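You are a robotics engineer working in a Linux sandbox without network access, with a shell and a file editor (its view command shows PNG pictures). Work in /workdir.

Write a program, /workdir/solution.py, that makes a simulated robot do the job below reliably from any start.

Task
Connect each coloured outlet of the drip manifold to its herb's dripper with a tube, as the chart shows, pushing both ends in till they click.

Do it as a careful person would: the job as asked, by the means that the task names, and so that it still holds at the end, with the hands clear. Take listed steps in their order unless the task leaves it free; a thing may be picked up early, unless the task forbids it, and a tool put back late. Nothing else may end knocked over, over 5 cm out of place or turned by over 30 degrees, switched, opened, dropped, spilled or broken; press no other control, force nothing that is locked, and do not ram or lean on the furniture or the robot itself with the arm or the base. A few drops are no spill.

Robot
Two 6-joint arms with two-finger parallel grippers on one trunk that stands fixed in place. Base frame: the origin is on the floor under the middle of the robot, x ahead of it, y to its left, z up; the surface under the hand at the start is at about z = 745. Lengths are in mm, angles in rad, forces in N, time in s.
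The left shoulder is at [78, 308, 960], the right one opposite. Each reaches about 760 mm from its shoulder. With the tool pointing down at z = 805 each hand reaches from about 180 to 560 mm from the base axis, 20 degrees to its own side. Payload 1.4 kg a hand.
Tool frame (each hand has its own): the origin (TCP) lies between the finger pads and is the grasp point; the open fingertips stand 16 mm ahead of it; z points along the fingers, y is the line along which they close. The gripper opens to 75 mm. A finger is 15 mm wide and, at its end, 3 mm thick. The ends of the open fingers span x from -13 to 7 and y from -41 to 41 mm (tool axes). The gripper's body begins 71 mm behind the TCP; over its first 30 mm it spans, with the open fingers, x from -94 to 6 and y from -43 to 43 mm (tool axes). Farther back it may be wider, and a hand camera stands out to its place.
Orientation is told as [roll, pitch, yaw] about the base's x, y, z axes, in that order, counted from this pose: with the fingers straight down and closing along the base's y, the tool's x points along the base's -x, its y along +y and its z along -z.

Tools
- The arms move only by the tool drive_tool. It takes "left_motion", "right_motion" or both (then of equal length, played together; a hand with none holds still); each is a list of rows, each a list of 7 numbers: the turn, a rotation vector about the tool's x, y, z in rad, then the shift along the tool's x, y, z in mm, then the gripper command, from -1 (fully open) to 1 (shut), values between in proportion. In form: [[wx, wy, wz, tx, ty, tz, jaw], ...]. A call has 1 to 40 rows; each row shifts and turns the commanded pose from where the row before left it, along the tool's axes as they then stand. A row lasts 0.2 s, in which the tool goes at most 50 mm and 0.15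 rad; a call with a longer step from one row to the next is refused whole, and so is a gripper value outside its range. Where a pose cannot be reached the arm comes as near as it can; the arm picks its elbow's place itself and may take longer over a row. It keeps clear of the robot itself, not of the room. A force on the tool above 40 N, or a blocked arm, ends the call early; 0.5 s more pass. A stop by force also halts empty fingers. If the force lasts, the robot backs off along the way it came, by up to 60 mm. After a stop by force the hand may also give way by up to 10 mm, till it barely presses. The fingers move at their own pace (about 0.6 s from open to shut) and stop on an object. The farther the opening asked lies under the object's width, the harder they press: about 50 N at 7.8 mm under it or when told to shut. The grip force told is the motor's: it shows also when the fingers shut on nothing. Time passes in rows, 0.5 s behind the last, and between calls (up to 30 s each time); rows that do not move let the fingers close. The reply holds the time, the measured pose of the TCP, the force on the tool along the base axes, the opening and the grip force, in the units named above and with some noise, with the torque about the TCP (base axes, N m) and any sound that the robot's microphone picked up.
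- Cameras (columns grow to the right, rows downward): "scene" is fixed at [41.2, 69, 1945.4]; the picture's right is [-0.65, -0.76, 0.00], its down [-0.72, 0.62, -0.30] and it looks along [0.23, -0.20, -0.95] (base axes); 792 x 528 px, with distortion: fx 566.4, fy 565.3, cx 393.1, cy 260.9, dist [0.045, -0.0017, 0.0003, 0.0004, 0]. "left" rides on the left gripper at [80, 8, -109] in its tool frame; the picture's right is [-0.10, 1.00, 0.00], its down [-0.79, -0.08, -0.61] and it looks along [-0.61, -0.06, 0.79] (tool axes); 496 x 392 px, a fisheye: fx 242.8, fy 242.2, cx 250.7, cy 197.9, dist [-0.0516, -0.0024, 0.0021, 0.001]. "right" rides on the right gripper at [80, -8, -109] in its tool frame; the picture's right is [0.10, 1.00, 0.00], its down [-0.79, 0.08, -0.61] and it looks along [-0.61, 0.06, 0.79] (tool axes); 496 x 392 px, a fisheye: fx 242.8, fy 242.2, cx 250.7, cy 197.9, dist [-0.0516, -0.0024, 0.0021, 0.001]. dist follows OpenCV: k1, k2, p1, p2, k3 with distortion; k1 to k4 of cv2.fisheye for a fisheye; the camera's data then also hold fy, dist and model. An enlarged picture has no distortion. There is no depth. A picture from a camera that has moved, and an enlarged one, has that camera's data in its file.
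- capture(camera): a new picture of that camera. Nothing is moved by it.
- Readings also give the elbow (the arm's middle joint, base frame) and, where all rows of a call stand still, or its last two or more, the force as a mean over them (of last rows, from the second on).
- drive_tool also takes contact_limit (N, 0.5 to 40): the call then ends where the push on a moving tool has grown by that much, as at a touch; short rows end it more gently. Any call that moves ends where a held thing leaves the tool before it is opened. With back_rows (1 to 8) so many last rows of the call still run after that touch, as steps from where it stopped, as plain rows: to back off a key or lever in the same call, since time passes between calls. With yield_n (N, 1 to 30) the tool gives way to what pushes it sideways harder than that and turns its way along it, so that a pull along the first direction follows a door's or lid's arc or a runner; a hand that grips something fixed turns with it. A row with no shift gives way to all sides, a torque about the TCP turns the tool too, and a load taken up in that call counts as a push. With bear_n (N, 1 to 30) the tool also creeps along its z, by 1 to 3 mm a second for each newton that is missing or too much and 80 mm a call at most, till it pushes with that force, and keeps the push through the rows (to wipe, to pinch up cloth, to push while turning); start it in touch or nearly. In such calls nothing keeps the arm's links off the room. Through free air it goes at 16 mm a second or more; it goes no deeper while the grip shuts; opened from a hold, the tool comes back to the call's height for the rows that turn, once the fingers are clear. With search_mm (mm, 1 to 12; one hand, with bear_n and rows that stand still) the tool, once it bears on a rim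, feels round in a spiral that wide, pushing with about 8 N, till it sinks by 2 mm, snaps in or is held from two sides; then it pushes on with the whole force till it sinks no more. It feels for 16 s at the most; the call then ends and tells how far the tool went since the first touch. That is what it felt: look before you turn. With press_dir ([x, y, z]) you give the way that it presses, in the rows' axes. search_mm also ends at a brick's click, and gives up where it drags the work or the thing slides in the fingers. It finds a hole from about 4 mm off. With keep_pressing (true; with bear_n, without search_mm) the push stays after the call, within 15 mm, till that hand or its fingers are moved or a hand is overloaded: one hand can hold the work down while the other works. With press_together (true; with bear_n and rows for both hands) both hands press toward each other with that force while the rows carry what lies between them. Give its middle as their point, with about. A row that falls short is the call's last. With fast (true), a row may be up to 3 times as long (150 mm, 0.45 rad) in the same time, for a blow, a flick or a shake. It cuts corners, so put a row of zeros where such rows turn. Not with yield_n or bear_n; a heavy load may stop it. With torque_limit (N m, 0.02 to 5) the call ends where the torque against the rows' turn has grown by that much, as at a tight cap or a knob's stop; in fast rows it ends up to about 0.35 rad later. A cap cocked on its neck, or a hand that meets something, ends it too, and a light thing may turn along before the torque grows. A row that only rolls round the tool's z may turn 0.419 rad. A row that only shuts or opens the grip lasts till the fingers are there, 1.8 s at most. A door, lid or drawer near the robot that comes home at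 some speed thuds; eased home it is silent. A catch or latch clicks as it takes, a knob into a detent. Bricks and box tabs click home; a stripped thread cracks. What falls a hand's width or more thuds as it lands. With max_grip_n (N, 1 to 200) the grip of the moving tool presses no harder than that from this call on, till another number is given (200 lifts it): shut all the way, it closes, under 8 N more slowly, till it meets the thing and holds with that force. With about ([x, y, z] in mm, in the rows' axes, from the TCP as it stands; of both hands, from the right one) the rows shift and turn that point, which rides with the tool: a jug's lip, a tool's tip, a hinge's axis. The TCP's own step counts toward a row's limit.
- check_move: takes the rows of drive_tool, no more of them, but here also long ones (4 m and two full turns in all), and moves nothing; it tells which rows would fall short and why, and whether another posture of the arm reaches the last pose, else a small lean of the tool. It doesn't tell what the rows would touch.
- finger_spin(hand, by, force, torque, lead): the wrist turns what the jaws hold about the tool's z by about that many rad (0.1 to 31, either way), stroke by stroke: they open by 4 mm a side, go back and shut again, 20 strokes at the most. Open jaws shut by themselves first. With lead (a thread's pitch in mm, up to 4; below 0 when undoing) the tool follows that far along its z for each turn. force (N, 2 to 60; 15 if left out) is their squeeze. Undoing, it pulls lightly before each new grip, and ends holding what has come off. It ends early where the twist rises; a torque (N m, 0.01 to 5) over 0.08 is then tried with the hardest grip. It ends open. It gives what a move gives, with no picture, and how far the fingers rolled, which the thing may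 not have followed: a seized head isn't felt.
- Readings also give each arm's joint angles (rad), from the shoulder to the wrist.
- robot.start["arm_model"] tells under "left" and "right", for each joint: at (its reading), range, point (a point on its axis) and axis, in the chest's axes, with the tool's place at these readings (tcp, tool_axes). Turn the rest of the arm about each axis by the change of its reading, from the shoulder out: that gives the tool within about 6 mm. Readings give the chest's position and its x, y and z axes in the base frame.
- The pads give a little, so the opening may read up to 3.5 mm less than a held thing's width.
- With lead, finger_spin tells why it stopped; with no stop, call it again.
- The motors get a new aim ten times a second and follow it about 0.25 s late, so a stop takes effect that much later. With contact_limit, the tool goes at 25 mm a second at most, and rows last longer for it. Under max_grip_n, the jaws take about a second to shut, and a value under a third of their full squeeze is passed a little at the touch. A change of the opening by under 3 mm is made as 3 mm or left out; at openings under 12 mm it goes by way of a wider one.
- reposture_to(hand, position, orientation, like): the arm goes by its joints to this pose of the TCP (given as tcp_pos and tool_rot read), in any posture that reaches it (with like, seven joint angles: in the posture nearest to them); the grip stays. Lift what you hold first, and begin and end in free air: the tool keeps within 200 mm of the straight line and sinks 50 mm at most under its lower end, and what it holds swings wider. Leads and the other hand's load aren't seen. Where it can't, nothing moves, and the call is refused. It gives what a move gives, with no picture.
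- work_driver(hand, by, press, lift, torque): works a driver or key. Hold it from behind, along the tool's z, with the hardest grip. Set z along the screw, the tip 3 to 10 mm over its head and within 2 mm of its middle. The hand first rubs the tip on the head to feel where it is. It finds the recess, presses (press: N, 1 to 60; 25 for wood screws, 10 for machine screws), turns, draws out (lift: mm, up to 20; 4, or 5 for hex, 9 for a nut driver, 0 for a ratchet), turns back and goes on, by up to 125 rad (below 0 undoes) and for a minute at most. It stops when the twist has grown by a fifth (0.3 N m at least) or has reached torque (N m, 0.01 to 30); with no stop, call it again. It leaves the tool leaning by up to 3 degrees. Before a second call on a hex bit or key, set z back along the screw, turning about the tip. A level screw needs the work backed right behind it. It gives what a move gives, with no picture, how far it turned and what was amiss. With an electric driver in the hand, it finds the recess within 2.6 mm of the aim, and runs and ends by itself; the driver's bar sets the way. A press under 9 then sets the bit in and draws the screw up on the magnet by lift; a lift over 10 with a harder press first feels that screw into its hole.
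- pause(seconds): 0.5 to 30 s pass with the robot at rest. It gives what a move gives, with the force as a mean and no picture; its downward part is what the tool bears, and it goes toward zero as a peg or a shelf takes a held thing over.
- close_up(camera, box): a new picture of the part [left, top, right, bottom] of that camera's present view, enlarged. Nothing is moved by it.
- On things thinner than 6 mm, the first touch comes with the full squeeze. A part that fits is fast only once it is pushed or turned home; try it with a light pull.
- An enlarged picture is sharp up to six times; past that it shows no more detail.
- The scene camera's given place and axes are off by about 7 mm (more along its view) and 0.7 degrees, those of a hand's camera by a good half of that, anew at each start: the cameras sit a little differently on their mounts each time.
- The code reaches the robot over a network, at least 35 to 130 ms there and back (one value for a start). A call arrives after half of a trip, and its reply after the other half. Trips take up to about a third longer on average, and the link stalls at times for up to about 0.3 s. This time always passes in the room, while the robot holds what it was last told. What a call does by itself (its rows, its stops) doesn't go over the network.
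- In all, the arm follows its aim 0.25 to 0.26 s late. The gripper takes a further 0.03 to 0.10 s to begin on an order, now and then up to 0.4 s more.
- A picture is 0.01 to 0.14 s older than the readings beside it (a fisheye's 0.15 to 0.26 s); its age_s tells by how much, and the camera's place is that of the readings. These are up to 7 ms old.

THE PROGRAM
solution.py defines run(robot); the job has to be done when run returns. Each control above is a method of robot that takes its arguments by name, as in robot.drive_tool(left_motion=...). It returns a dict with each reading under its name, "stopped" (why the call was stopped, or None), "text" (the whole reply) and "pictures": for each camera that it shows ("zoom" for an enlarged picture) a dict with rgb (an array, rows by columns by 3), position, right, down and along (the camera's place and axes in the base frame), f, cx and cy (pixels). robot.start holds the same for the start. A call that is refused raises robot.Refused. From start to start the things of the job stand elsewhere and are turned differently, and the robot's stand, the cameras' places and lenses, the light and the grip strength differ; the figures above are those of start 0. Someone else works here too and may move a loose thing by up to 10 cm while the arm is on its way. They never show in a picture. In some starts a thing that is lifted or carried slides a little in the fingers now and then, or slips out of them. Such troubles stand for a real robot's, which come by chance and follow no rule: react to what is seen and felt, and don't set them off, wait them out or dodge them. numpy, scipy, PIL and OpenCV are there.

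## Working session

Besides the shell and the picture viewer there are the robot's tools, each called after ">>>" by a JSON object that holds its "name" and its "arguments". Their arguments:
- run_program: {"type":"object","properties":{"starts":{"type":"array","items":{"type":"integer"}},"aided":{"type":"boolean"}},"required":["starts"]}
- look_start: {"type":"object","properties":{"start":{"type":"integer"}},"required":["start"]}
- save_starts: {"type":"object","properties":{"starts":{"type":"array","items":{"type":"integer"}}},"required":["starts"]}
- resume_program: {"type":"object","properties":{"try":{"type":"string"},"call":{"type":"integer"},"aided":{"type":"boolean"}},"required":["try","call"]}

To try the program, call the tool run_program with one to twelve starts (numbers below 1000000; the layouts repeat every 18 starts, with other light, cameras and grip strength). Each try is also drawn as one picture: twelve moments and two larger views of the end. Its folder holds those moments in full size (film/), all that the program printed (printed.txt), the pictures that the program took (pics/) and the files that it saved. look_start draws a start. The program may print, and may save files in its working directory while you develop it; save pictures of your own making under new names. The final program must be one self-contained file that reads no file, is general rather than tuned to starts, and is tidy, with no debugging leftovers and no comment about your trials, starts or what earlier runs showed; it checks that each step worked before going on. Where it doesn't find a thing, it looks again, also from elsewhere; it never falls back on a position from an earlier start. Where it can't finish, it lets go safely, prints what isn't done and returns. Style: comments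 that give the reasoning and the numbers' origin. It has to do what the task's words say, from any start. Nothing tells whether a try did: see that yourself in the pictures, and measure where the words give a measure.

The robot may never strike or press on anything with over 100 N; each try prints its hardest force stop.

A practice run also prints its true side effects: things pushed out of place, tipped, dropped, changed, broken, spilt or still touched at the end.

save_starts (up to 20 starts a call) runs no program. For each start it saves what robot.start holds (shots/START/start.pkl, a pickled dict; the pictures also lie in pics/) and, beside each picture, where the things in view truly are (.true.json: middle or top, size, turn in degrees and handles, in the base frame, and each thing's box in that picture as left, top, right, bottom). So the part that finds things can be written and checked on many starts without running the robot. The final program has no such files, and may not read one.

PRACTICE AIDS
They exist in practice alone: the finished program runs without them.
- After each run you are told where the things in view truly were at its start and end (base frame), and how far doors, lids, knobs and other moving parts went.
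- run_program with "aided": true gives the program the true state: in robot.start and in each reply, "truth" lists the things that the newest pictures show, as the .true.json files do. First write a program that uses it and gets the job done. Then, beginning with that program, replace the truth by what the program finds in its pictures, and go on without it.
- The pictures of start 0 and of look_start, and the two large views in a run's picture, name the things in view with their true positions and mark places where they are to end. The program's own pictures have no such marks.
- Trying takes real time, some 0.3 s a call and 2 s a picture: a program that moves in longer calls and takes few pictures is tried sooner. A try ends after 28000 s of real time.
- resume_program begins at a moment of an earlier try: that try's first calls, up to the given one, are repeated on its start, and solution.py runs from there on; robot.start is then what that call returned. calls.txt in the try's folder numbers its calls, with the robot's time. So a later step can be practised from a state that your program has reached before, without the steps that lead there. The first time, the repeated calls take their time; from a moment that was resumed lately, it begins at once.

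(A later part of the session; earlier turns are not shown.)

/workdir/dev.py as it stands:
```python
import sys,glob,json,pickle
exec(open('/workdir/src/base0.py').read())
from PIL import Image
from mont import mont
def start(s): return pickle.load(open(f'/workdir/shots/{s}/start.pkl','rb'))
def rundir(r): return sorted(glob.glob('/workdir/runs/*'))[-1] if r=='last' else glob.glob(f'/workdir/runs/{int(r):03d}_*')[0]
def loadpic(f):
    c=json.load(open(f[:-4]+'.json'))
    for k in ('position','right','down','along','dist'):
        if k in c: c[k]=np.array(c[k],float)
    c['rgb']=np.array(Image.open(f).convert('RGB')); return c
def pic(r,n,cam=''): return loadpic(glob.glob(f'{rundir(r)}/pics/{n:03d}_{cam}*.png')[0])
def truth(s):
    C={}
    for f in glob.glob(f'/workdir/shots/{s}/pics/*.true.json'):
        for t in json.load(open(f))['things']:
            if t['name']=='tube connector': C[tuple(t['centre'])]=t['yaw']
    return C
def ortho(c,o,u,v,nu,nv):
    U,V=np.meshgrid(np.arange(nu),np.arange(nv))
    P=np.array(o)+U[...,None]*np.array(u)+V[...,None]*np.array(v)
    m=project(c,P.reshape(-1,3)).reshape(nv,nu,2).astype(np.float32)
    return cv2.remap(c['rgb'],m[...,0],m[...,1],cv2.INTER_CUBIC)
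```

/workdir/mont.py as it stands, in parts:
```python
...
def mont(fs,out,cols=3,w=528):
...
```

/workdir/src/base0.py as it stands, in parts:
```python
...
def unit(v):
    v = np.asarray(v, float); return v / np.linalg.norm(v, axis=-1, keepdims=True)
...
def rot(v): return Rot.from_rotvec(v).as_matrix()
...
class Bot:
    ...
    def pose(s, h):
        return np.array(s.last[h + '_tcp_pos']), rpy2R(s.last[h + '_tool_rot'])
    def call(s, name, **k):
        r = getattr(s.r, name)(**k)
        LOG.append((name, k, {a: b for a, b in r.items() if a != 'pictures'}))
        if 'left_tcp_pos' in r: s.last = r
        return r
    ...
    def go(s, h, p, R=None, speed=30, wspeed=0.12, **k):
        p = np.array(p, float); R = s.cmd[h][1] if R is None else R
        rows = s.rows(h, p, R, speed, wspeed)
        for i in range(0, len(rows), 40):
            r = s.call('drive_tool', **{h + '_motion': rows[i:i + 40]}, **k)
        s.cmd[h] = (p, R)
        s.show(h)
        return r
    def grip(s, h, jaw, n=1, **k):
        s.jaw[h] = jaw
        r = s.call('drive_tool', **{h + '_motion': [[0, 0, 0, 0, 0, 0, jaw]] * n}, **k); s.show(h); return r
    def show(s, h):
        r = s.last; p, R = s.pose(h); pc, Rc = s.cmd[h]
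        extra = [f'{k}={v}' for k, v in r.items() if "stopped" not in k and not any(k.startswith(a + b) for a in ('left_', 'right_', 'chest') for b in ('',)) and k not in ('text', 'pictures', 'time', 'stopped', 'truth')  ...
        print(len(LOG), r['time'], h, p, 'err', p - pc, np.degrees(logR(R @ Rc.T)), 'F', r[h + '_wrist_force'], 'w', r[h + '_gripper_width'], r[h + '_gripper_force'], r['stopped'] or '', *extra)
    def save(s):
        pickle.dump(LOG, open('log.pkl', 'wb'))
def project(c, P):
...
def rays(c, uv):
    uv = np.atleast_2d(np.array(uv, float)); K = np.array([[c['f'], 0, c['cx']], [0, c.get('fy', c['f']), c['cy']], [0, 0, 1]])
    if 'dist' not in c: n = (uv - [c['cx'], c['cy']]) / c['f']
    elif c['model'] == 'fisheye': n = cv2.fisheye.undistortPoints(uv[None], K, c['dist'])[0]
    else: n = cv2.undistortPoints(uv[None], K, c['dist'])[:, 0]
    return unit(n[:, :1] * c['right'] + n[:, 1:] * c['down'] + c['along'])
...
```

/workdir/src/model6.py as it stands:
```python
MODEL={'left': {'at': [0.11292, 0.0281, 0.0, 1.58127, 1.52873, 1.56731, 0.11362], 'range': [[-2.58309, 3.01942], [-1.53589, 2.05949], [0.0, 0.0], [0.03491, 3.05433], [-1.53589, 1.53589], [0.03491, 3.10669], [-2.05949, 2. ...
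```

>>> {"name": "resume_program", "arguments": {"try": "005_start6", "call": 24}}

```text
start 6: the program ran to its end; ended at 40 s after 31 calls; force stops 0; side effects: drip tube a is still touched; drip tube is still touched; picture: runs/007_start6/film.png
truly, at the start (base frame, mm): drip tube middle [478.0, 364.0, 749.0]; tube connector middle [318.0, 360.0, 752.0], turned -89.0 degrees; tube connector middle [638.0, 367.0, 752.0], turned -89.0 degrees; drip tube middle [556.0, -234.0, 749.0]; tube connector middle [396.0, -226.0, 752.0], turned -94.0 degrees; tube connector middle [716.0, -240.0, 752.0], turned -93.0 degrees; drip tube middle [465.0, 410.0, 749.0]; tube connector middle [305.0, 415.0, 752.0], turned -92.0 degrees; tube connector middle [625.0, 407.0, 752.0], turned -92.0 degrees; drip tube middle [562.0, -324.0, 749.0]; tube connector middle [402.0, -322.0, 752.0], turned -91.0 degrees; tube connector middle [723.0, -326.0, 752.0], turned -91.0 degrees; drip tube middle [525.0, 428.0, 749.0]; tube connector middle [365.0, 424.0, 752.0], turned -90.0 degrees; tube connector middle [685.0, 430.0, 752.0], turned -89.0 degrees; drip tube middle [518.0, -387.0, 749.0]
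truly, at the end (base frame, mm): drip tube middle [482.0, 301.0, 885.0]; tube connector middle [444.0, 195.0, 923.0], turned -58.0 degrees; tube connector middle [512.0, 394.0, 762.0], turned 17.0 degrees; drip tube middle [556.0, -234.0, 749.0]; tube connector middle [396.0, -226.0, 752.0], turned -94.0 degrees; tube connector middle [716.0, -240.0, 752.0], turned -93.0 degrees; drip tube middle [465.0, 411.0, 749.0]; tube connector middle [305.0, 415.0, 752.0], turned -92.0 degrees; tube connector middle [625.0, 407.0, 752.0], turned -92.0 degrees; drip tube middle [562.0, -324.0, 749.0]; tube connector middle [402.0, -322.0, 752.0], turned -91.0 degrees; tube connector middle [723.0, -326.0, 752.0], turned -91.0 degrees; drip tube middle [525.0, 428.0, 749.0]; tube connector middle [365.0, 424.0, 752.0], turned -90.0 degrees; tube connector middle [685.0, 430.0, 752.0], turned -89.0 degrees; drip tube middle [518.0, -387.0, 749.0]
2 22.9 left [367.  217.1 836.9] err [-1.83 -0.73 -1.79] [ 0.35 -0.21 -0.08] F [-1.6, -0.3, 0.1] w 12.9 52.8 
3 23.7 left [368.  218.2 835.7] err [-2.67 -0.35 -2.78] [ 0.37 -0.04  0.09] F [-0.6, 0.7, 0.5] w 12.9 53.2 
4 24.4 left [369.  217.6 836.3] err [-2.5  -0.58 -3.17] [ 0.39  0.07 -0.02] F [0.2, -0.1, -3.4] w 12.9 52.9 
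7 25.6 left [369.3 218.  832.9] err [-2.03 -0.4   5.04] [-0.07 -1.02 -0.03] F [-15.2, 4.6, 18.1] w 12.9 53.0 
   F 0 [ 0.47  0.17 -3.79] [-0.07 -1.02 -0.03]
10 27.6 left [368.2 218.8 831.5] err [22.33 -5.78 27.52] [-1.84 -7.93 -0.24] F [-12.4, 5.1, 20.1] w 12.9 52.6 
   F 5 [-0.63  0.97 -5.19] [-0.14 -1.07  0.05]
13 29.6 left [366.9 219.3 829.8] err [ 48.87 -11.87  46.54] [ -3.33 -14.13  -0.59] F [-9.6, 2.9, 20.7] w 12.9 53.0 
   F 10 [-1.93  1.47 -6.89] [ 0.11 -0.41 -0.07]
16 30.5 left [366.5 219.3 828.9] err [ 78.28 -18.81  62.92] [ -5.02 -20.76  -0.79] F [-10.0, 2.4, 19.9] w 12.9 52.9  left hand out of reach, approached as far as the arm can=row 1 (row 1: the arm would meet the robot's body; short by 4.0 mm and 0.017 rad)
   F 15 [-2.33  1.47 -7.79] [ 0.21 -0.19 -0.09]
19 31.5 left [366.5 219.5 828.8] err [109.65 -25.83  76.45] [ -6.79 -27.61  -0.78] F [-9.4, 2.2, 20.1] w 12.9 52.9  left hand out of reach, approached as far as the arm can=row 1 (row 1: the arm would meet the robot's body; short by 6.0 mm and 0.017 rad)
   F 20 [-2.33  1.67 -7.89] [ 0.21 -0.19  0.02]
22 32.4 left [366.5 219.5 828.8] err [142.15 -33.25  86.27] [ -8.61 -34.46  -0.82] F [-9.3, 2.8, 19.9] w 12.9 52.8  left hand out of reach, approached as far as the arm can=row 1 (row 1: the arm would meet the robot's body; short by 6.0 mm and 0.017 rad)
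   F 25 [-2.33  1.67 -7.89] [ 0.21 -0.19  0.02]
25 33.4 left [366.5 219.5 828.8] err [175.33 -40.8   92.18] [-10.45 -41.3   -0.79] F [-8.7, 2.1, 18.5] w 12.9 53.7  left hand out of reach, approached as far as the arm can=row 1 (row 1: the arm would meet the robot's body; short by 6.0 mm and 0.017 rad)
   F 30 [-2.33  1.67 -7.89] [ 0.21 -0.19  0.02]
28 38.4 left [429.9 205.5 943.3] err [ 58.57 -12.9  115.44] [ -6.54 -25.82   0.03] F [0.0, 0.0, 0.9] w 12.9 52.4 
29 39.4 left [431.2 205.7 945. ] err [ 59.87 -12.7  117.14] [ -6.6  -26.47   0.08] F [-0.5, 0.5, 0.3] w 30.0 0.1
```

```bash
cd /workdir; python mont.py last 6 280 zoom
```

```text
(no output)
```

View /workdir/v/a.png

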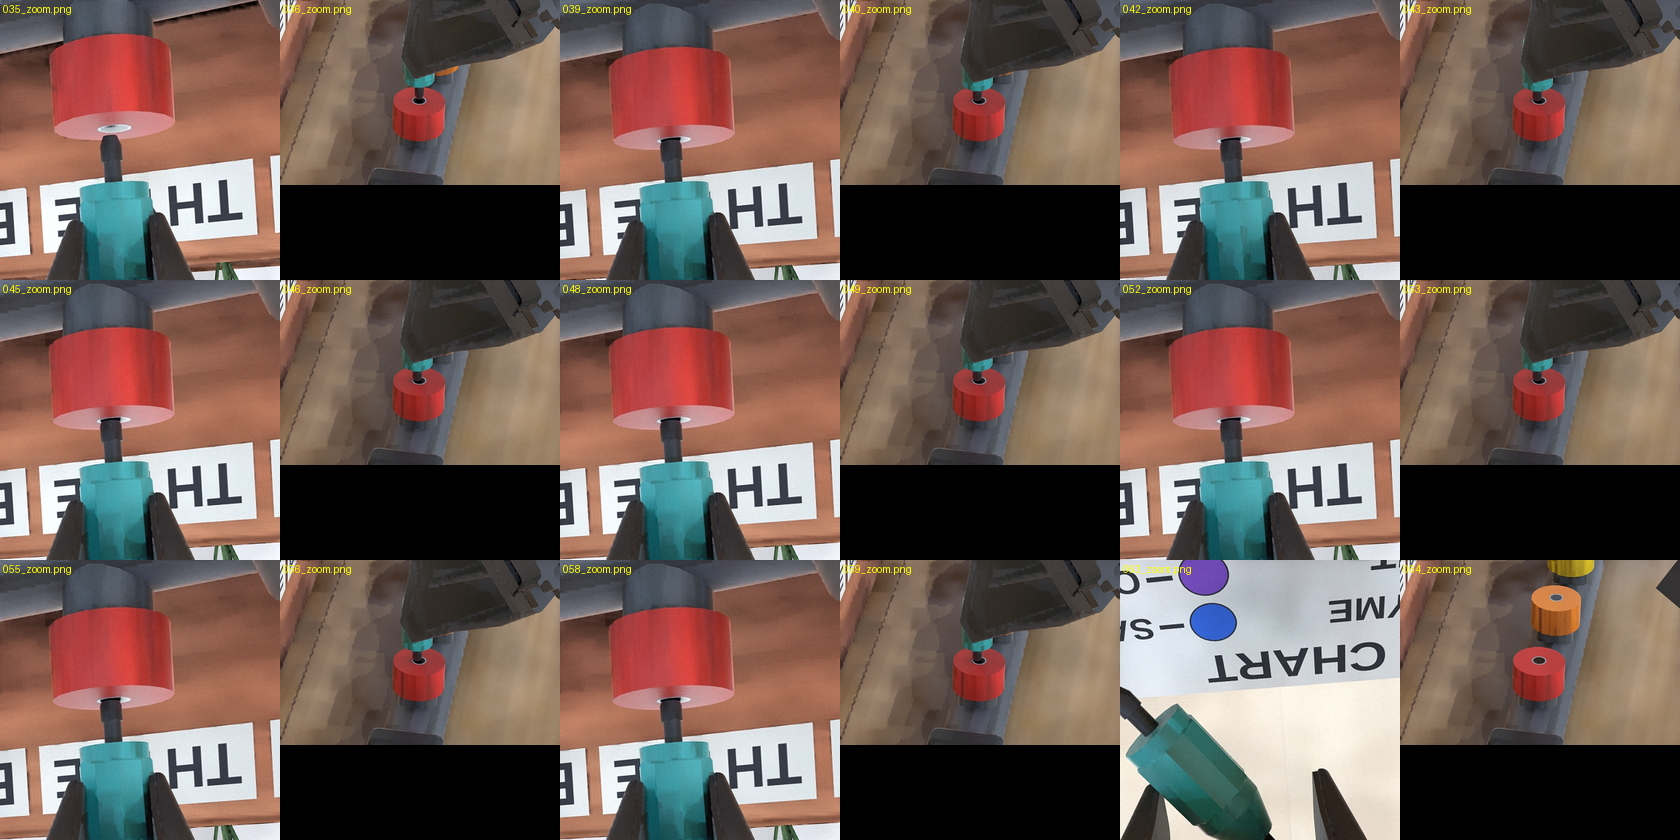

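```bash
cd /workdir; cat > exp.py <<'E'
def run(robot):
    b = Bot.__new__(Bot); b.r=robot; b.jaw={'left':1,'right':-1}; h='left'; m=MODEL[h]
    b.call('pause',seconds=0.5); b.cmd={h:b.pose(h)}
    def look():
        b.call('close_up',camera=h,box=[205,110,315,220]); b.call('close_up',camera='scene',box=[365,230,515,330])
    b.grip(h,1,n=3,max_grip_n=6)
    for i in range(3):
        r=b.call('drive_tool',left_motion=[[0,0.04,0,0,0,0,1]]*7,about=[-1,0,8]); b.show(h); print(b.last['left_tool_rot']); look()
    b.grip(h,1,n=3,max_grip_n=200)
    look()
    d=(b.pose(h)[1].T@[0,0,-1]).tolist()
    r=b.call('drive_tool',left_motion=[[0,0,0,0,0,0,1]]*25,bear_n=28,press_dir=d); b.show(h); print(b.last['left_tool_rot'])
    look()
    b.save()
E
cat src/base0.py src/model6.py exp.py > solution.py
```

```text
(no output)
```

>>> {"name": "resume_program", "arguments": {"try": "005_start6", "call": 27}}

```text
start 6: the program ran to its end; ended at 47 s after 17 calls; force stops 0; side effects: drip tube a is still touched; drip tube is still touched; picture: runs/008_start6/film.png
truly, at the start (base frame, mm): drip tube middle [478.0, 364.0, 749.0]; tube connector middle [318.0, 360.0, 752.0], turned -89.0 degrees; tube connector middle [638.0, 367.0, 752.0], turned -89.0 degrees; drip tube middle [556.0, -234.0, 749.0]; tube connector middle [396.0, -226.0, 752.0], turned -94.0 degrees; tube connector middle [716.0, -240.0, 752.0], turned -93.0 degrees; drip tube middle [465.0, 410.0, 749.0]; tube connector middle [305.0, 415.0, 752.0], turned -92.0 degrees; tube connector middle [625.0, 407.0, 752.0], turned -92.0 degrees; drip tube middle [562.0, -324.0, 749.0]; tube connector middle [402.0, -322.0, 752.0], turned -91.0 degrees; tube connector middle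 [723.0, -326.0, 752.0], turned -91.0 degrees; drip tube middle [525.0, 428.0, 749.0]; tube connector middle [365.0, 424.0, 752.0], turned -90.0 degrees; tube connector middle [685.0, 430.0, 752.0], turned -89.0 degrees; drip tube middle [518.0, -387.0, 749.0]
truly, at the end (base frame, mm): drip tube middle [477.0, 277.0, 834.0]; tube connector middle [382.0, 216.0, 812.0], turned -100.0 degrees; tube connector middle [544.0, 386.0, 761.0], turned -24.0 degrees; drip tube middle [556.0, -234.0, 749.0]; tube connector middle [396.0, -226.0, 752.0], turned -94.0 degrees; tube connector middle [716.0, -240.0, 752.0], turned -93.0 degrees; drip tube middle [465.0, 410.0, 749.0]; tube connector middle [305.0, 415.0, 752.0], turned -92.0 degrees; tube connector middle [625.0, 407.0, 752.0], turned -92.0 degrees; drip tube middle [562.0, -324.0, 749.0]; tube connector middle [402.0, -322.0, 752.0], turned -91.0 degrees; tube connector middle [723.0, -326.0, 752.0], turned -91.0 degrees; drip tube middle [525.0, 428.0, 749.0]; tube connector middle [365.0, 424.0, 752.0], turned -90.0 degrees; tube connector middle [685.0, 430.0, 752.0], turned -89.0 degrees; drip tube middle [518.0, -387.0, 749.0]
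2 33.2 left [363.4 216.3 827. ] err [ 0.  -0.3  0. ] [-0.   -0.   -0.11] F [-2.8, 0.6, 1.4] w 13.3 8.6 
3 35.1 left [369.1 214.9 829.2] err [ 5.7 -1.7  2.2] [ 4.19 14.77 -0.09] F [1.9, 0.3, -3.9] w 13.3 8.5 
[-0.012, -0.819, -0.281]
6 37.3 left [371.4 214.5 829.9] err [ 8.  -2.1  2.9] [ 8.77 29.85  0.01] F [-0.8, 0.3, -2.0] w 13.3 8.4 
[-0.007, -0.544, -0.283]
9 39.5 left [374.5 213.3 830.7] err [11.1 -3.3  3.7] [13.45 44.84 -0.12] F [-0.2, 1.2, -1.7] w 13.3 8.9 
[-0.003, -0.27, -0.288]
12 40.8 left [374.7 213.7 830.7] err [11.3 -2.9  3.7] [13.44 45.14 -0.05] F [-1.1, 0.6, -1.8] w 12.6 53.4 
15 46.6 left [374.7 213.8 826.5] err [11.3 -2.8 -0.5] [13.46 44.89  0.03] F [-6.0, 1.2, 28.8] w 12.6 52.7 
[-0.002, -0.269, -0.286]
```

```bash
cd /workdir; python mont.py last 4 400 zoom
```

```text
(no output)
```

View /workdir/v/a.png

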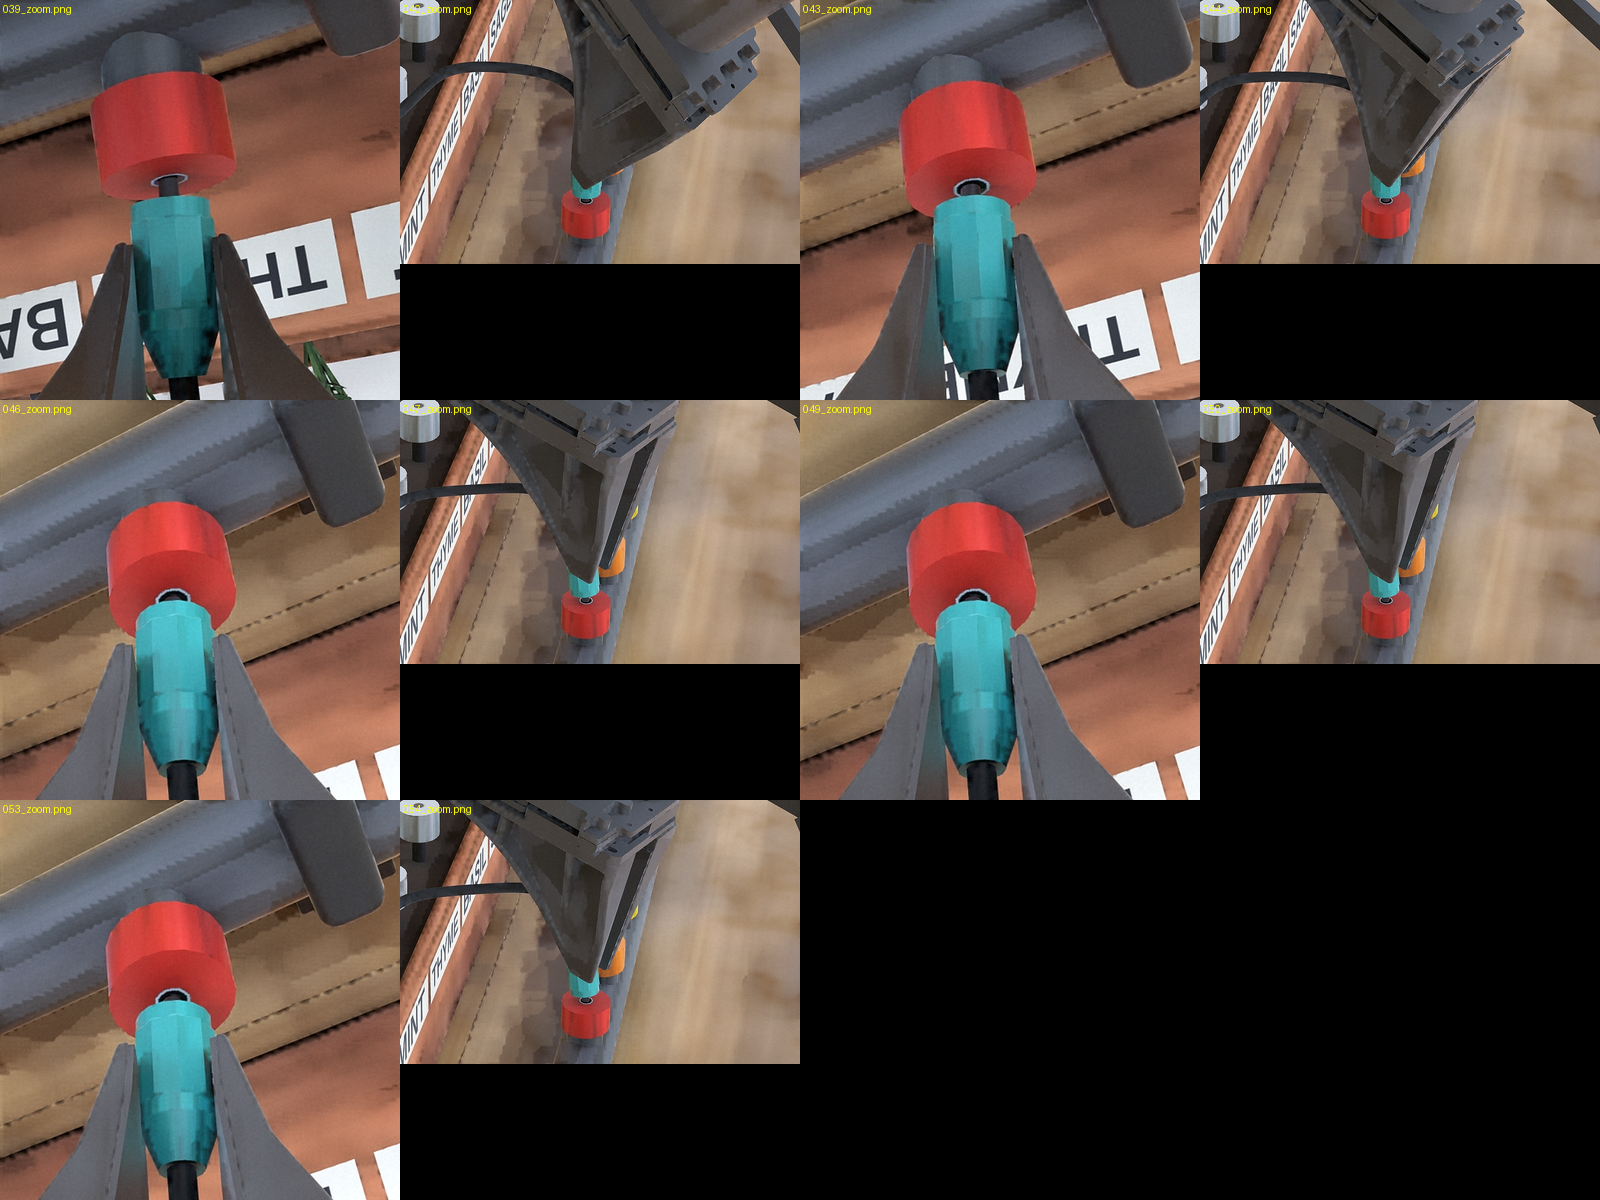

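```bash
cd /workdir; tail -3 runs/008*/calls.txt; cat > exp.py <<'E'
def run(robot):
    b = Bot.__new__(Bot); b.r=robot; b.jaw={'left':1,'right':-1}; h='left'; m=MODEL[h]
    b.call('pause',seconds=0.5); b.cmd={h:b.pose(h)}; b.show(h)
    def look():
        b.call('close_up',camera=h,box=[225,125,295,195]); b.call('close_up',camera='scene',box=[402,282,468,326])
    look()
    for w in ([0,-0.06,0],[0,-0.06,0],-0.05*np.array([0.94,-0.34,0]),-0.05*np.array([0.94,-0.34,0]),[0,-0.04,0]):
        R=b.pose(h)[1]; d=(R.T@[0,0,-1]).tolist(); w=R.T@w/5
        r=b.call('drive_tool',left_motion=[[*w.tolist(),0,0,0,1]]*5+[[0,0,0,0,0,0,1]]*10,about=[3,0,29],bear_n=28,press_dir=d); b.show(h); print(b.last['left_tool_rot'])
        look()
    b.save()
E
cat src/base0.py src/model6.py exp.py > solution.py
```

```text
42 46.6 s drive_tool
43 46.6 s close_up
44 46.7 s close_up
```

>>> {"name": "resume_program", "arguments": {"try": "008_start6", "call": 42}}

```text
start 6: the program ran to its end; ended at 67 s after 18 calls; force stops 0; side effects: drip tube a is still touched; drip tube is still touched; picture: runs/009_start6/film.png
truly, at the start (base frame, mm): drip tube middle [478.0, 364.0, 749.0]; tube connector middle [318.0, 360.0, 752.0], turned -89.0 degrees; tube connector middle [638.0, 367.0, 752.0], turned -89.0 degrees; drip tube middle [556.0, -234.0, 749.0]; tube connector middle [396.0, -226.0, 752.0], turned -94.0 degrees; tube connector middle [716.0, -240.0, 752.0], turned -93.0 degrees; drip tube middle [465.0, 410.0, 749.0]; tube connector middle [305.0, 415.0, 752.0], turned -92.0 degrees; tube connector middle [625.0, 407.0, 752.0], turned -92.0 degrees; drip tube middle [562.0, -324.0, 749.0]; tube connector middle [402.0, -322.0, 752.0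], turned -91.0 degrees; tube connector middle [723.0, -326.0, 752.0], turned -91.0 degrees; drip tube middle [525.0, 428.0, 749.0]; tube connector middle [365.0, 424.0, 752.0], turned -90.0 degrees; tube connector middle [685.0, 430.0, 752.0], turned -89.0 degrees; drip tube middle [518.0, -387.0, 749.0]
truly, at the end (base frame, mm): drip tube middle [476.0, 279.0, 836.0]; tube connector middle [383.0, 217.0, 812.0], turned -101.0 degrees; tube connector middle [542.0, 388.0, 761.0], turned -21.0 degrees; drip tube middle [556.0, -234.0, 749.0]; tube connector middle [396.0, -226.0, 752.0], turned -94.0 degrees; tube connector middle [716.0, -240.0, 752.0], turned -93.0 degrees; drip tube middle [465.0, 410.0, 749.0]; tube connector middle [305.0, 415.0, 752.0], turned -92.0 degrees; tube connector middle [625.0, 407.0, 752.0], turned -92.0 degrees; drip tube middle [562.0, -324.0, 749.0]; tube connector middle [402.0, -322.0, 752.0], turned -91.0 degrees; tube connector middle [723.0, -326.0, 752.0], turned -91.0 degrees; drip tube middle [525.0, 428.0, 749.0]; tube connector middle [365.0, 424.0, 752.0], turned -90.0 degrees; tube connector middle [685.0, 430.0, 752.0], turned -89.0 degrees; drip tube middle [518.0, -387.0, 749.0]
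1 47.6 left [374.6 214.  826.5] err [0. 0. 0.] [0. 0. 0.] F [-5.5, 1.3, 28.6] w 12.6 52.8 
4 51.4 left [373.2 213.5 824.9] err [-1.4 -0.5 -1.6] [-0.05 -3.81 -0.02] F [-7.7, 3.1, 28.5] w 12.9 52.9 
[0.017, -0.333, -0.292]
7 55.3 left [372.6 213.1 824.5] err [-2.  -0.9 -2. ] [ 0.2  -7.6   0.08] F [-9.1, 1.3, 29.1] w 12.9 53.2 
[0.042, -0.395, -0.299]
10 59.1 left [372.9 214.6 823.8] err [-1.7  0.6 -2.7] [-1.94 -7.01  0.15] F [-10.0, 2.1, 28.9] w 12.6 53.1 
[0.0, -0.396, -0.284]
13 62.9 left [374.3 216.3 824. ] err [-0.3  2.3 -2.5] [-5.06 -5.71 -0.04] F [-9.7, 2.1, 29.9] w 12.6 53.2 
[-0.063, -0.389, -0.267]
16 66.6 left [373.8 215.5 824. ] err [-0.8  1.5 -2.5] [-5.65 -7.93  0.12] F [-10.2, 2.5, 28.9] w 12.6 53.0 
[-0.063, -0.429, -0.263]
```

```bash
cd /workdir; python mont.py last 4 360 zoom
```

```text
(no output)
```

View /workdir/v/a.png

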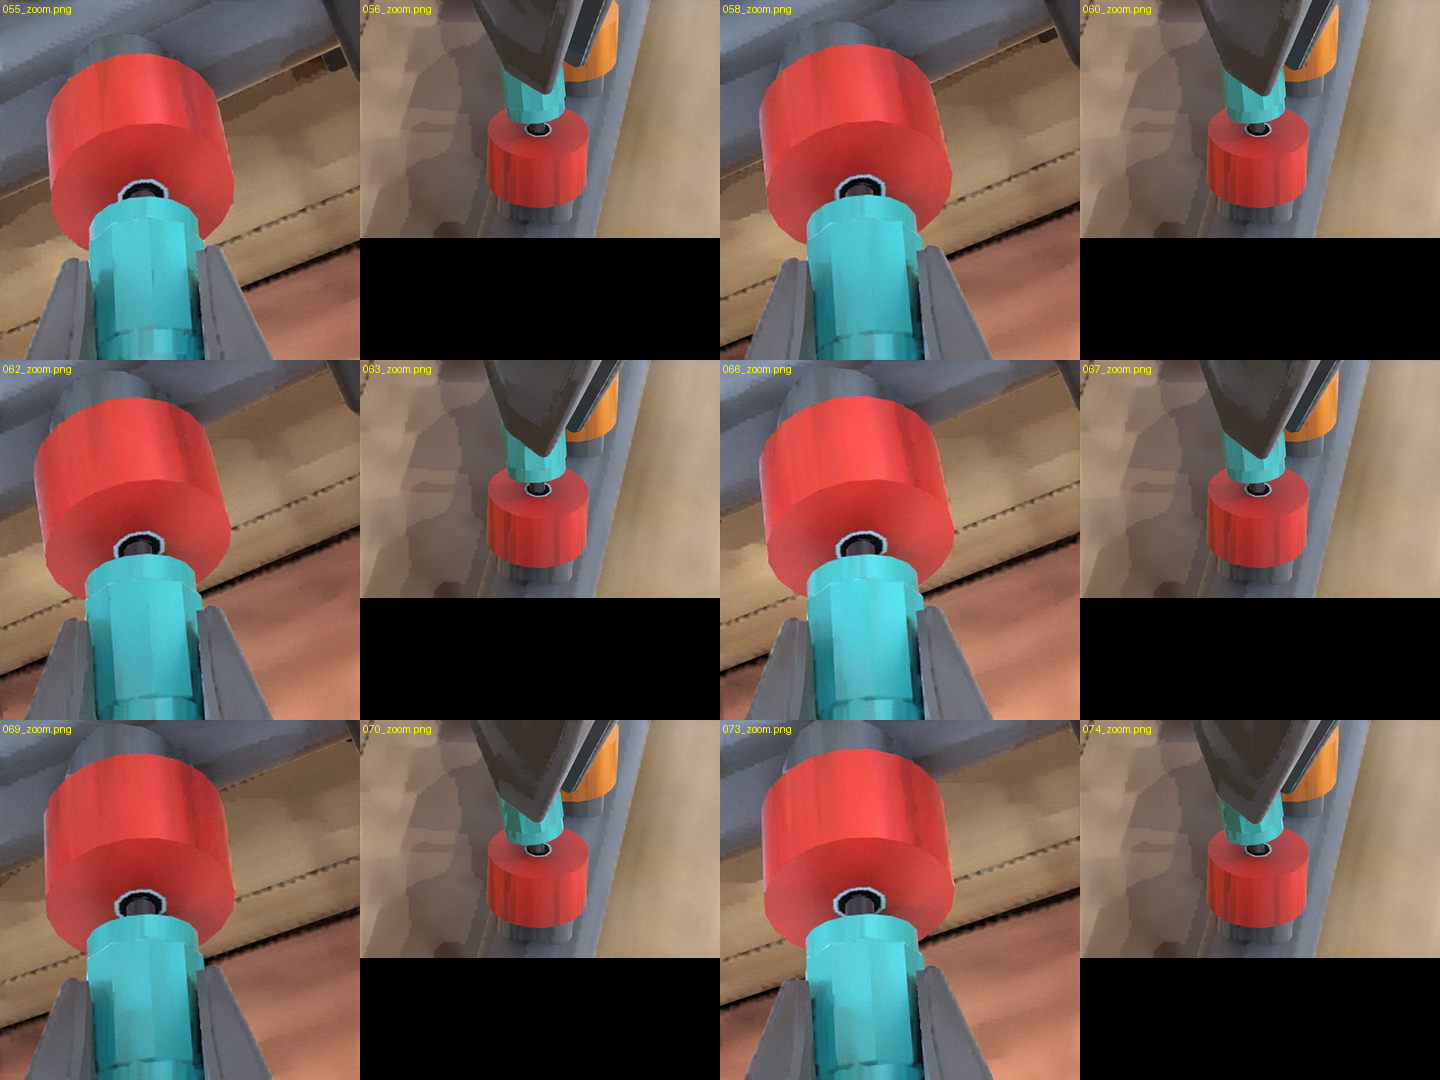

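```bash
cd /workdir; cat > exp.py <<'E'
def run(robot):
    b = Bot.__new__(Bot); b.r=robot; b.jaw={'left':1,'right':-1}; h='left'; m=MODEL[h]
    b.call('pause',seconds=0.5); b.cmd={h:b.pose(h)}; b.show(h)
    def look():
        b.call('close_up',camera=h,box=[220,125,300,215]); b.call('close_up',camera='scene',box=[402,282,468,326])
    p,R=b.pose(h); tip=p+R@[3,0,27]
    Q=rot(-0.09*np.array([0.94,-0.34,0]))
    b.go(h,tip+Q@(p-tip)+[-3,1,0],Q@R,speed=2,wspeed=0.02); look()
    b.grip(h,0.45,n=2)
    b.go(h,b.cmd[h][0]+[0,0,-6]); look()
    b.grip(h,1,n=3,max_grip_n=200); look()
    for F in (10,18,28):
        R=b.pose(h)[1]; d=(R.T@[0,0,-1]).tolist()
        r=b.call('drive_tool',left_motion=[[0,0,0,0,0,0,1]]*15,bear_n=F,press_dir=d); b.show(h); print(b.last['left_tool_rot'])
        look()
    b.save()
E
cat src/base0.py src/model6.py exp.py > solution.py
```

```text
(no output)
```

>>> {"name": "resume_program", "arguments": {"try": "008_start6", "call": 36}}

```text
start 6: the program ran to its end; ended at 57 s after 20 calls; force stops 0; side effects: drip tube a is still touched; drip tube is still touched; picture: runs/010_start6/film.png
truly, at the start (base frame, mm): drip tube middle [478.0, 364.0, 749.0]; tube connector middle [318.0, 360.0, 752.0], turned -89.0 degrees; tube connector middle [638.0, 367.0, 752.0], turned -89.0 degrees; drip tube middle [556.0, -234.0, 749.0]; tube connector middle [396.0, -226.0, 752.0], turned -94.0 degrees; tube connector middle [716.0, -240.0, 752.0], turned -93.0 degrees; drip tube middle [465.0, 410.0, 749.0]; tube connector middle [305.0, 415.0, 752.0], turned -92.0 degrees; tube connector middle [625.0, 407.0, 752.0], turned -92.0 degrees; drip tube middle [562.0, -324.0, 749.0]; tube connector middle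 [402.0, -322.0, 752.0], turned -91.0 degrees; tube connector middle [723.0, -326.0, 752.0], turned -91.0 degrees; drip tube middle [525.0, 428.0, 749.0]; tube connector middle [365.0, 424.0, 752.0], turned -90.0 degrees; tube connector middle [685.0, 430.0, 752.0], turned -89.0 degrees; drip tube middle [518.0, -387.0, 749.0]
truly, at the end (base frame, mm): drip tube middle [478.0, 279.0, 834.0]; tube connector middle [383.0, 217.0, 812.0], turned -101.0 degrees; tube connector middle [546.0, 388.0, 761.0], turned -21.0 degrees; drip tube middle [556.0, -234.0, 749.0]; tube connector middle [396.0, -226.0, 752.0], turned -94.0 degrees; tube connector middle [716.0, -240.0, 752.0], turned -93.0 degrees; drip tube middle [465.0, 410.0, 749.0]; tube connector middle [305.0, 415.0, 752.0], turned -92.0 degrees; tube connector middle [625.0, 407.0, 752.0], turned -92.0 degrees; drip tube middle [562.0, -324.0, 749.0]; tube connector middle [402.0, -322.0, 752.0], turned -91.0 degrees; tube connector middle [723.0, -326.0, 752.0], turned -91.0 degrees; drip tube middle [525.0, 428.0, 749.0]; tube connector middle [365.0, 424.0, 752.0], turned -90.0 degrees; tube connector middle [685.0, 430.0, 752.0], turned -89.0 degrees; drip tube middle [518.0, -387.0, 749.0]
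1 40.5 left [374.6 213.2 830.7] err [0. 0. 0.] [0. 0. 0.] F [-0.9, 1.5, -1.5] w 13.3 8.4 
2 42.1 left [376.  217.2 831.7] err [3.58 0.73 1.1 ] [ 0.63 -0.43  0.22] F [2.0, -0.9, -0.6] w 13.3 8.2 
5 43.3 left [370.2 218.9 831.3] err [-2.22  2.43  0.7 ] [0.84 0.99 0.22] F [1.6, -0.1, 0.2] w 20.4 0.1 
6 44.1 left [370.2 217.7 827.7] err [-2.22  1.23  3.1 ] [0.84 0.76 0.07] F [-0.2, 0.9, 0.9] w 20.4 0.5 
9 45.6 left [370.4 218.8 827.5] err [-2.02  2.33  2.9 ] [0.85 0.58 0.25] F [0.8, 0.9, 2.6] w 12.2 52.9 
12 49.4 left [370.6 219.2 826.5] err [-1.82  2.73  1.9 ] [0.74 0.61 0.34] F [-3.3, 1.0, 11.6] w 12.2 53.4 
[-0.087, -0.251, -0.26]
15 53.2 left [370.6 218.4 825.5] err [-1.82  1.93  0.9 ] [0.68 0.39 0.23] F [-3.2, 0.7, 18.4] w 12.2 52.7 
[-0.087, -0.255, -0.262]
18 56.9 left [370.4 218.8 823.3] err [-2.02  2.33 -1.3 ] [0.64 0.22 0.34] F [-6.6, 2.2, 28.8] w 12.2 53.0 
[-0.087, -0.258, -0.26]
```

```bash
cd /workdir; python mont.py last 4 360 zoom
```

```text
(no output)
```

View /workdir/v/a.png

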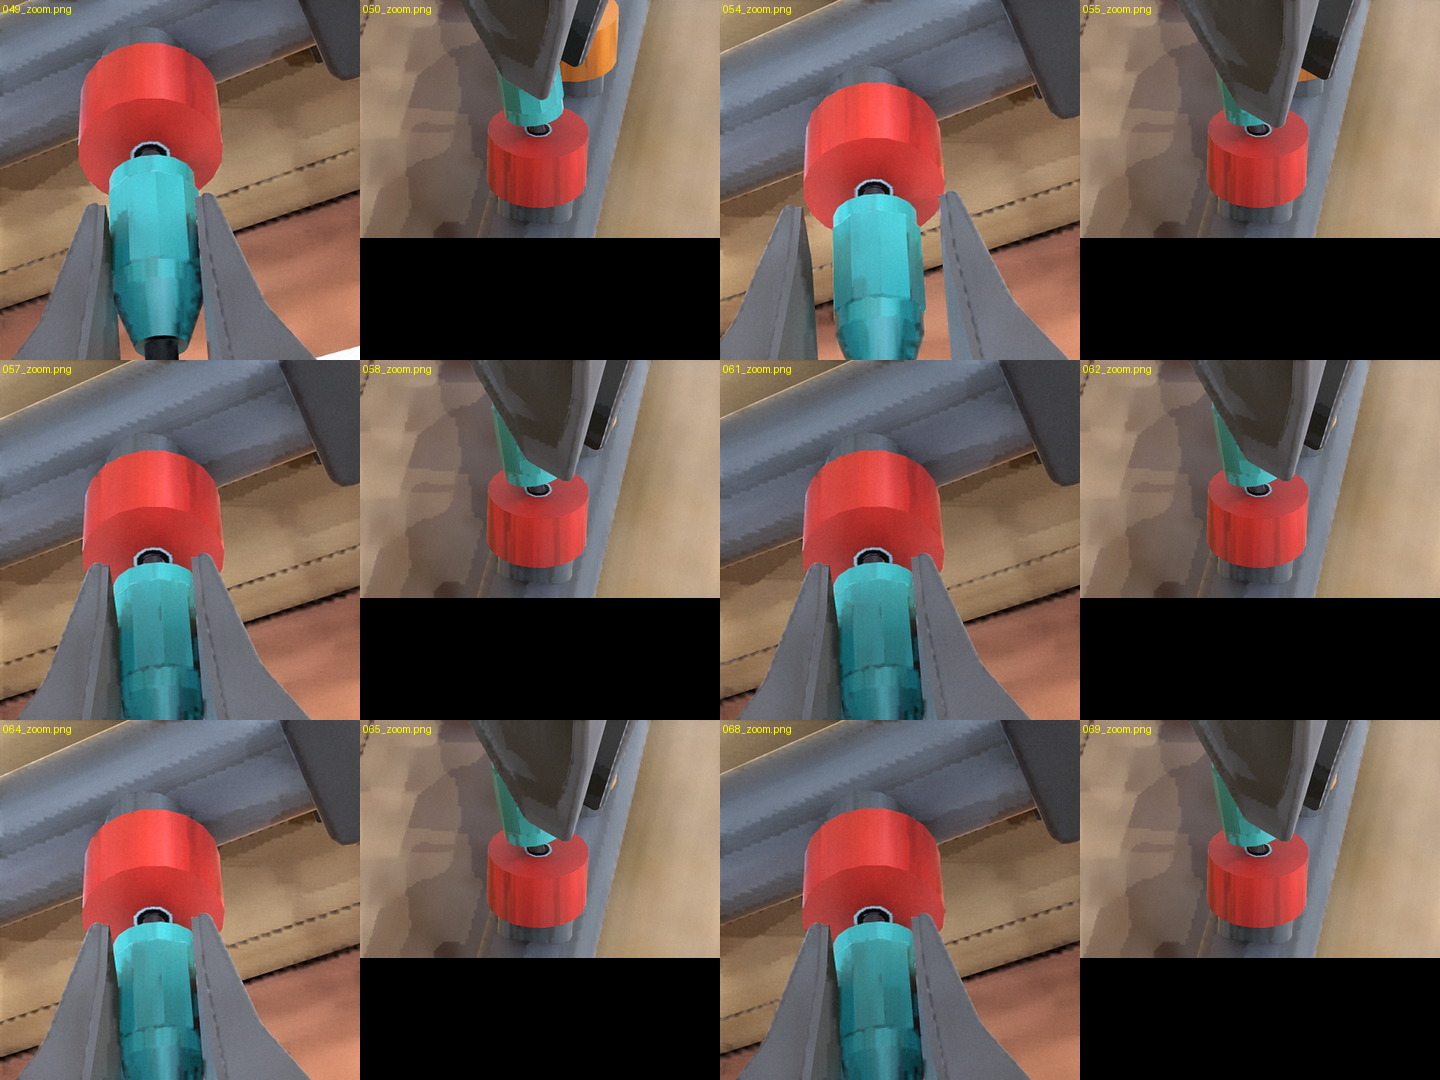

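```bash
cd /workdir; cat > src/fit0.py <<'E'
def across(a):
    e = unit(np.cross(a, [0., 0., 1.] if abs(a[2]) < 0.9 else [0., 1., 0.]))
    return e, np.cross(a, e)
def rings(P, a, profile, n=48, phase=0., e1=None):
    if e1 is None: e1, e2 = across(a)
    else: e1 = unit(e1 - a * (e1 @ a)); e2 = np.cross(a, e1)
    f = phase + np.arange(n) * 2 * np.pi / n
    circle = np.cos(f)[:, None] * e1 + np.sin(f)[:, None] * e2
    return np.concatenate([P + t * a + r * circle for t, r in profile])
def along_path(c, X, step, closed=True):
    """even samples on a 3-d polygon with their normals in the picture"""
    if closed: X = np.vstack([X, X[:1]])
    u = project(c, X); d = np.diff(u, axis=0); l = np.linalg.norm(d, axis=1) + 1e-9
    s = np.r_[0, np.cumsum(l)]; at = np.arange(step / 2, s[-1], step)
    i = np.clip(np.searchsorted(s, at) - 1, 0, len(l) - 1); w = ((at - s[i]) / l[i])[:, None]
    return X[i] * (1 - w) + X[i + 1] * w, np.stack([d[i, 1], -d[i, 0]], 1) / l[i, None]
def outline(c, X, n):
    u = project(c, X).astype(np.float32)
    i = cv2.convexHull(u, returnPoints=False)[:, 0]
    return along_path(c, X[i], cv2.arcLength(u[i], True) / n)
def smooth(c):
    if 'soft' not in c: c['soft'] = cv2.GaussianBlur(c['rgb'].astype(np.float32), (0, 0), 0.8)
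    return c['soft']
def profiles(c, u, n, d):
    t = np.stack([-n[:, 1], n[:, 0]], 1); out = 0
    for k in (-1.5, 0, 1.5):
        g = (u[:, None] + k * t[:, None] + d[None, :, None] * n[:, None]).astype(np.float32)
        out = out + cv2.remap(smooth(c), g[..., 0], g[..., 1], cv2.INTER_LINEAR, borderMode=cv2.BORDER_REPLICATE) / 3
    return out
def tealness(rgb):
    r, g, b = (rgb[..., i].astype(np.float32) for i in range(3))
    return (np.minimum(g, b) - r - 0.3 * np.abs(g - b)) / (np.maximum(g, b) + 12)
def find_edges(c, u, n, reach, gate=None):
    d = np.arange(-reach - 4, reach + 4.1, 1.0)
    p = profiles(c, u, n, d)
    g = np.linalg.norm(p[:, 5:-3] - p[:, 3:-5], axis=2) / (np.linalg.norm(p[:, 5:-3] + p[:, 3:-5], axis=2) / 2 + 40)
    d = d[4:-4]
    s = np.sqrt(g) * np.exp(-0.5 * (d / reach) ** 2)
    if gate is not None: s = s * gate(p[:, :-8] + p[:, 1:-7], p[:, 8:] + p[:, 7:-1])
    peak = np.zeros_like(g, bool); peak[:, 1:-1] = (g[:, 1:-1] >= g[:, :-2]) & (g[:, 1:-1] > g[:, 2:])
    s = s * peak; i = np.clip(s.argmax(1), 1, len(d) - 2); k = np.arange(len(i))
    a, b, e = g[k, i - 1], g[k, i], g[k, i + 1]
    off = d[i] + np.clip(0.5 * (a - e) / (a - 2 * b + e - 1e-9), -0.5, 0.5)
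    H, W = c['rgb'].shape[:2]
    inside = (u[:, 0] > 3) & (u[:, 1] > 3) & (u[:, 0] < W - 4) & (u[:, 1] < H - 4)
    return off, np.clip((s[k, i] - 0.1) / 0.15, 0, 1) * inside
def teal_gate(inner, outer):
    ti, to = tealness(inner / 2), tealness(outer / 2)
    return np.clip((ti - to) / 0.25, 0, 1) * np.clip((ti - 0.1) / 0.15, 0, 1) * np.clip((0.45 - to) / 0.2, 0, 1)
def refine(views, P, a, marks, reaches, prior=None):
    """marks(c,P,a) -> [(X, n, gate, weight)]"""
    for reach in reaches:
        e1, e2 = across(a); J, r, w = [], [], []
        for c in views:
            for X, n, gate, weight in marks(c, P, a):
                if not len(X): continue
                u = project(c, X); off, s = find_edges(c, u, n, reach, gate)
                moves = [*np.eye(3), np.cross(e1, X - P) / 20, np.cross(e2, X - P) / 20]
                J.append(np.stack([((project(c, X + 0.05 * m) - u) * n).sum(1) / 0.05 for m in moves], 1)); r.append(off); w.append(s * weight)
        J, r, w = np.concatenate(J), np.concatenate(r), np.concatenate(w)
        A0 = np.eye(5) * 0.02; b0 = np.zeros(5)
        for row, miss in (prior(P, a, e1, e2) if prior else []): A0 += np.outer(row, row); b0 += row * miss
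        x = np.zeros(5)
        for scale in (reach, reach / 2, reach / 4, max(reach / 6, 0.5)):
            k = w / (1 + ((r - J @ x) / scale) ** 2) ** 1.5
            x = np.linalg.solve(A0 + (J.T * k) @ J, b0 + (J.T * k) @ r)
        P = P + x[:3]; a = rot((e1 * x[3] + e2 * x[4]) / 20) @ a
    res = r - J @ x
    return P, a, float(np.mean((w > 0.3) & (np.abs(res) < 1.2)))
BODY = [(0, 6.9), (-3.3, 6.9), (-3.31, 7.15), (-21, 7.15), (-23.5, 6.9), (-30, 4.2)]
SPIGOT = [(10, 1.3), (7.5, 2.1), (5, 2.2)]
def connector_marks(hidden=None):
    def marks(c, P, a):
        X, n = outline(c, rings(P, a, BODY), 140); t = (X - P) @ a
        keep = np.ones(len(X), bool) if hidden is None else ~hidden(c, X)
        w = np.where((t < -3) & (t > -22), 0.3, 1.0)
        return [(X[keep], n[keep], teal_gate, w[keep])]
    return marks
SOCK_R, SOCK_H, SOCK_N = 12., 16., 60
def socket_marks(hidden=None):
    def marks(c, P, a):
        X, n = outline(c, rings(P, a, [(0, SOCK_R), (-SOCK_H, SOCK_R)], SOCK_N), 160)
        Y, m = along_path(c, rings(P, a, [(0, SOCK_R)], SOCK_N), 4)
        k = unit(Y - P) @ unit(np.cross(a, np.cross(c['position'] - P, a))) > 0.25
        out = [(X, n), (Y[k], m[k])]
        if hidden: out = [(X[~hidden(c, X)], n[~hidden(c, X)]) for X, n in out]
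        return [(X, n, None, 1.0) for X, n in out]
    return marks
def draw(c, things, s=2):
    im = cv2.resize(c['rgb'], None, fx=s, fy=s, interpolation=cv2.INTER_CUBIC)
    for X, col in things:
        for u in project(c, X): cv2.circle(im, (int(round((u[0] + .5) * s * 4 - 2)), int(round((u[1] + .5) * s * 4 - 2))), 4, col, -1, cv2.LINE_AA, 2)
    return im
E
echo "exec(open('/workdir/src/fit0.py').read())" >> dev.py
python - <<'E'
exec(open('dev.py').read())
ims=[]
for r,n,hole,face in ((4,23,(171,244),(217,288)),(7,35,(202,227),(203,325))):
    c=pic(r,n)
    P=c['position']+rays(c,hole)[0]*(131 if r==4 else 140); a=np.array([0,0,1.])
    P,a,q=refine([c],P,a,socket_marks(),[20,14,10,6,4,3,3]); print(P,a,q)
    F=c['position']+rays(c,face)[0]*143; b=np.array([0,0,-1.])
    F,b,q=refine([c],F,b,connector_marks(),[20,14,10,6,4,3,3]); print(F,b,q)
    ims.append(draw(c,[(X,(255,255,0)) for X,*_ in socket_marks()(c,P,a)]+[(X,(255,0,255)) for X,*_ in connector_marks()(c,F,b)]+[(rings(F,b,SPIGOT,12),(0,255,0)),(rings(P,a,[(0,3.1)],24),(0,255,0))]))
mont(ims,'v/a.png',2,992)
E
```

```text
[375.76 212.77 807.05] [0.15 0.03 0.99] 0.6051282051282051
[392.49 214.6  813.57] [ 0.01 -0.01 -1.  ] 0.37857142857142856
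[373.07 215.78 807.66] [0.  0.1 1. ] 0.7162790697674418
[373.16 216.12 819.45] [-0.02 -0.11 -0.99] 0.2357142857142857
```

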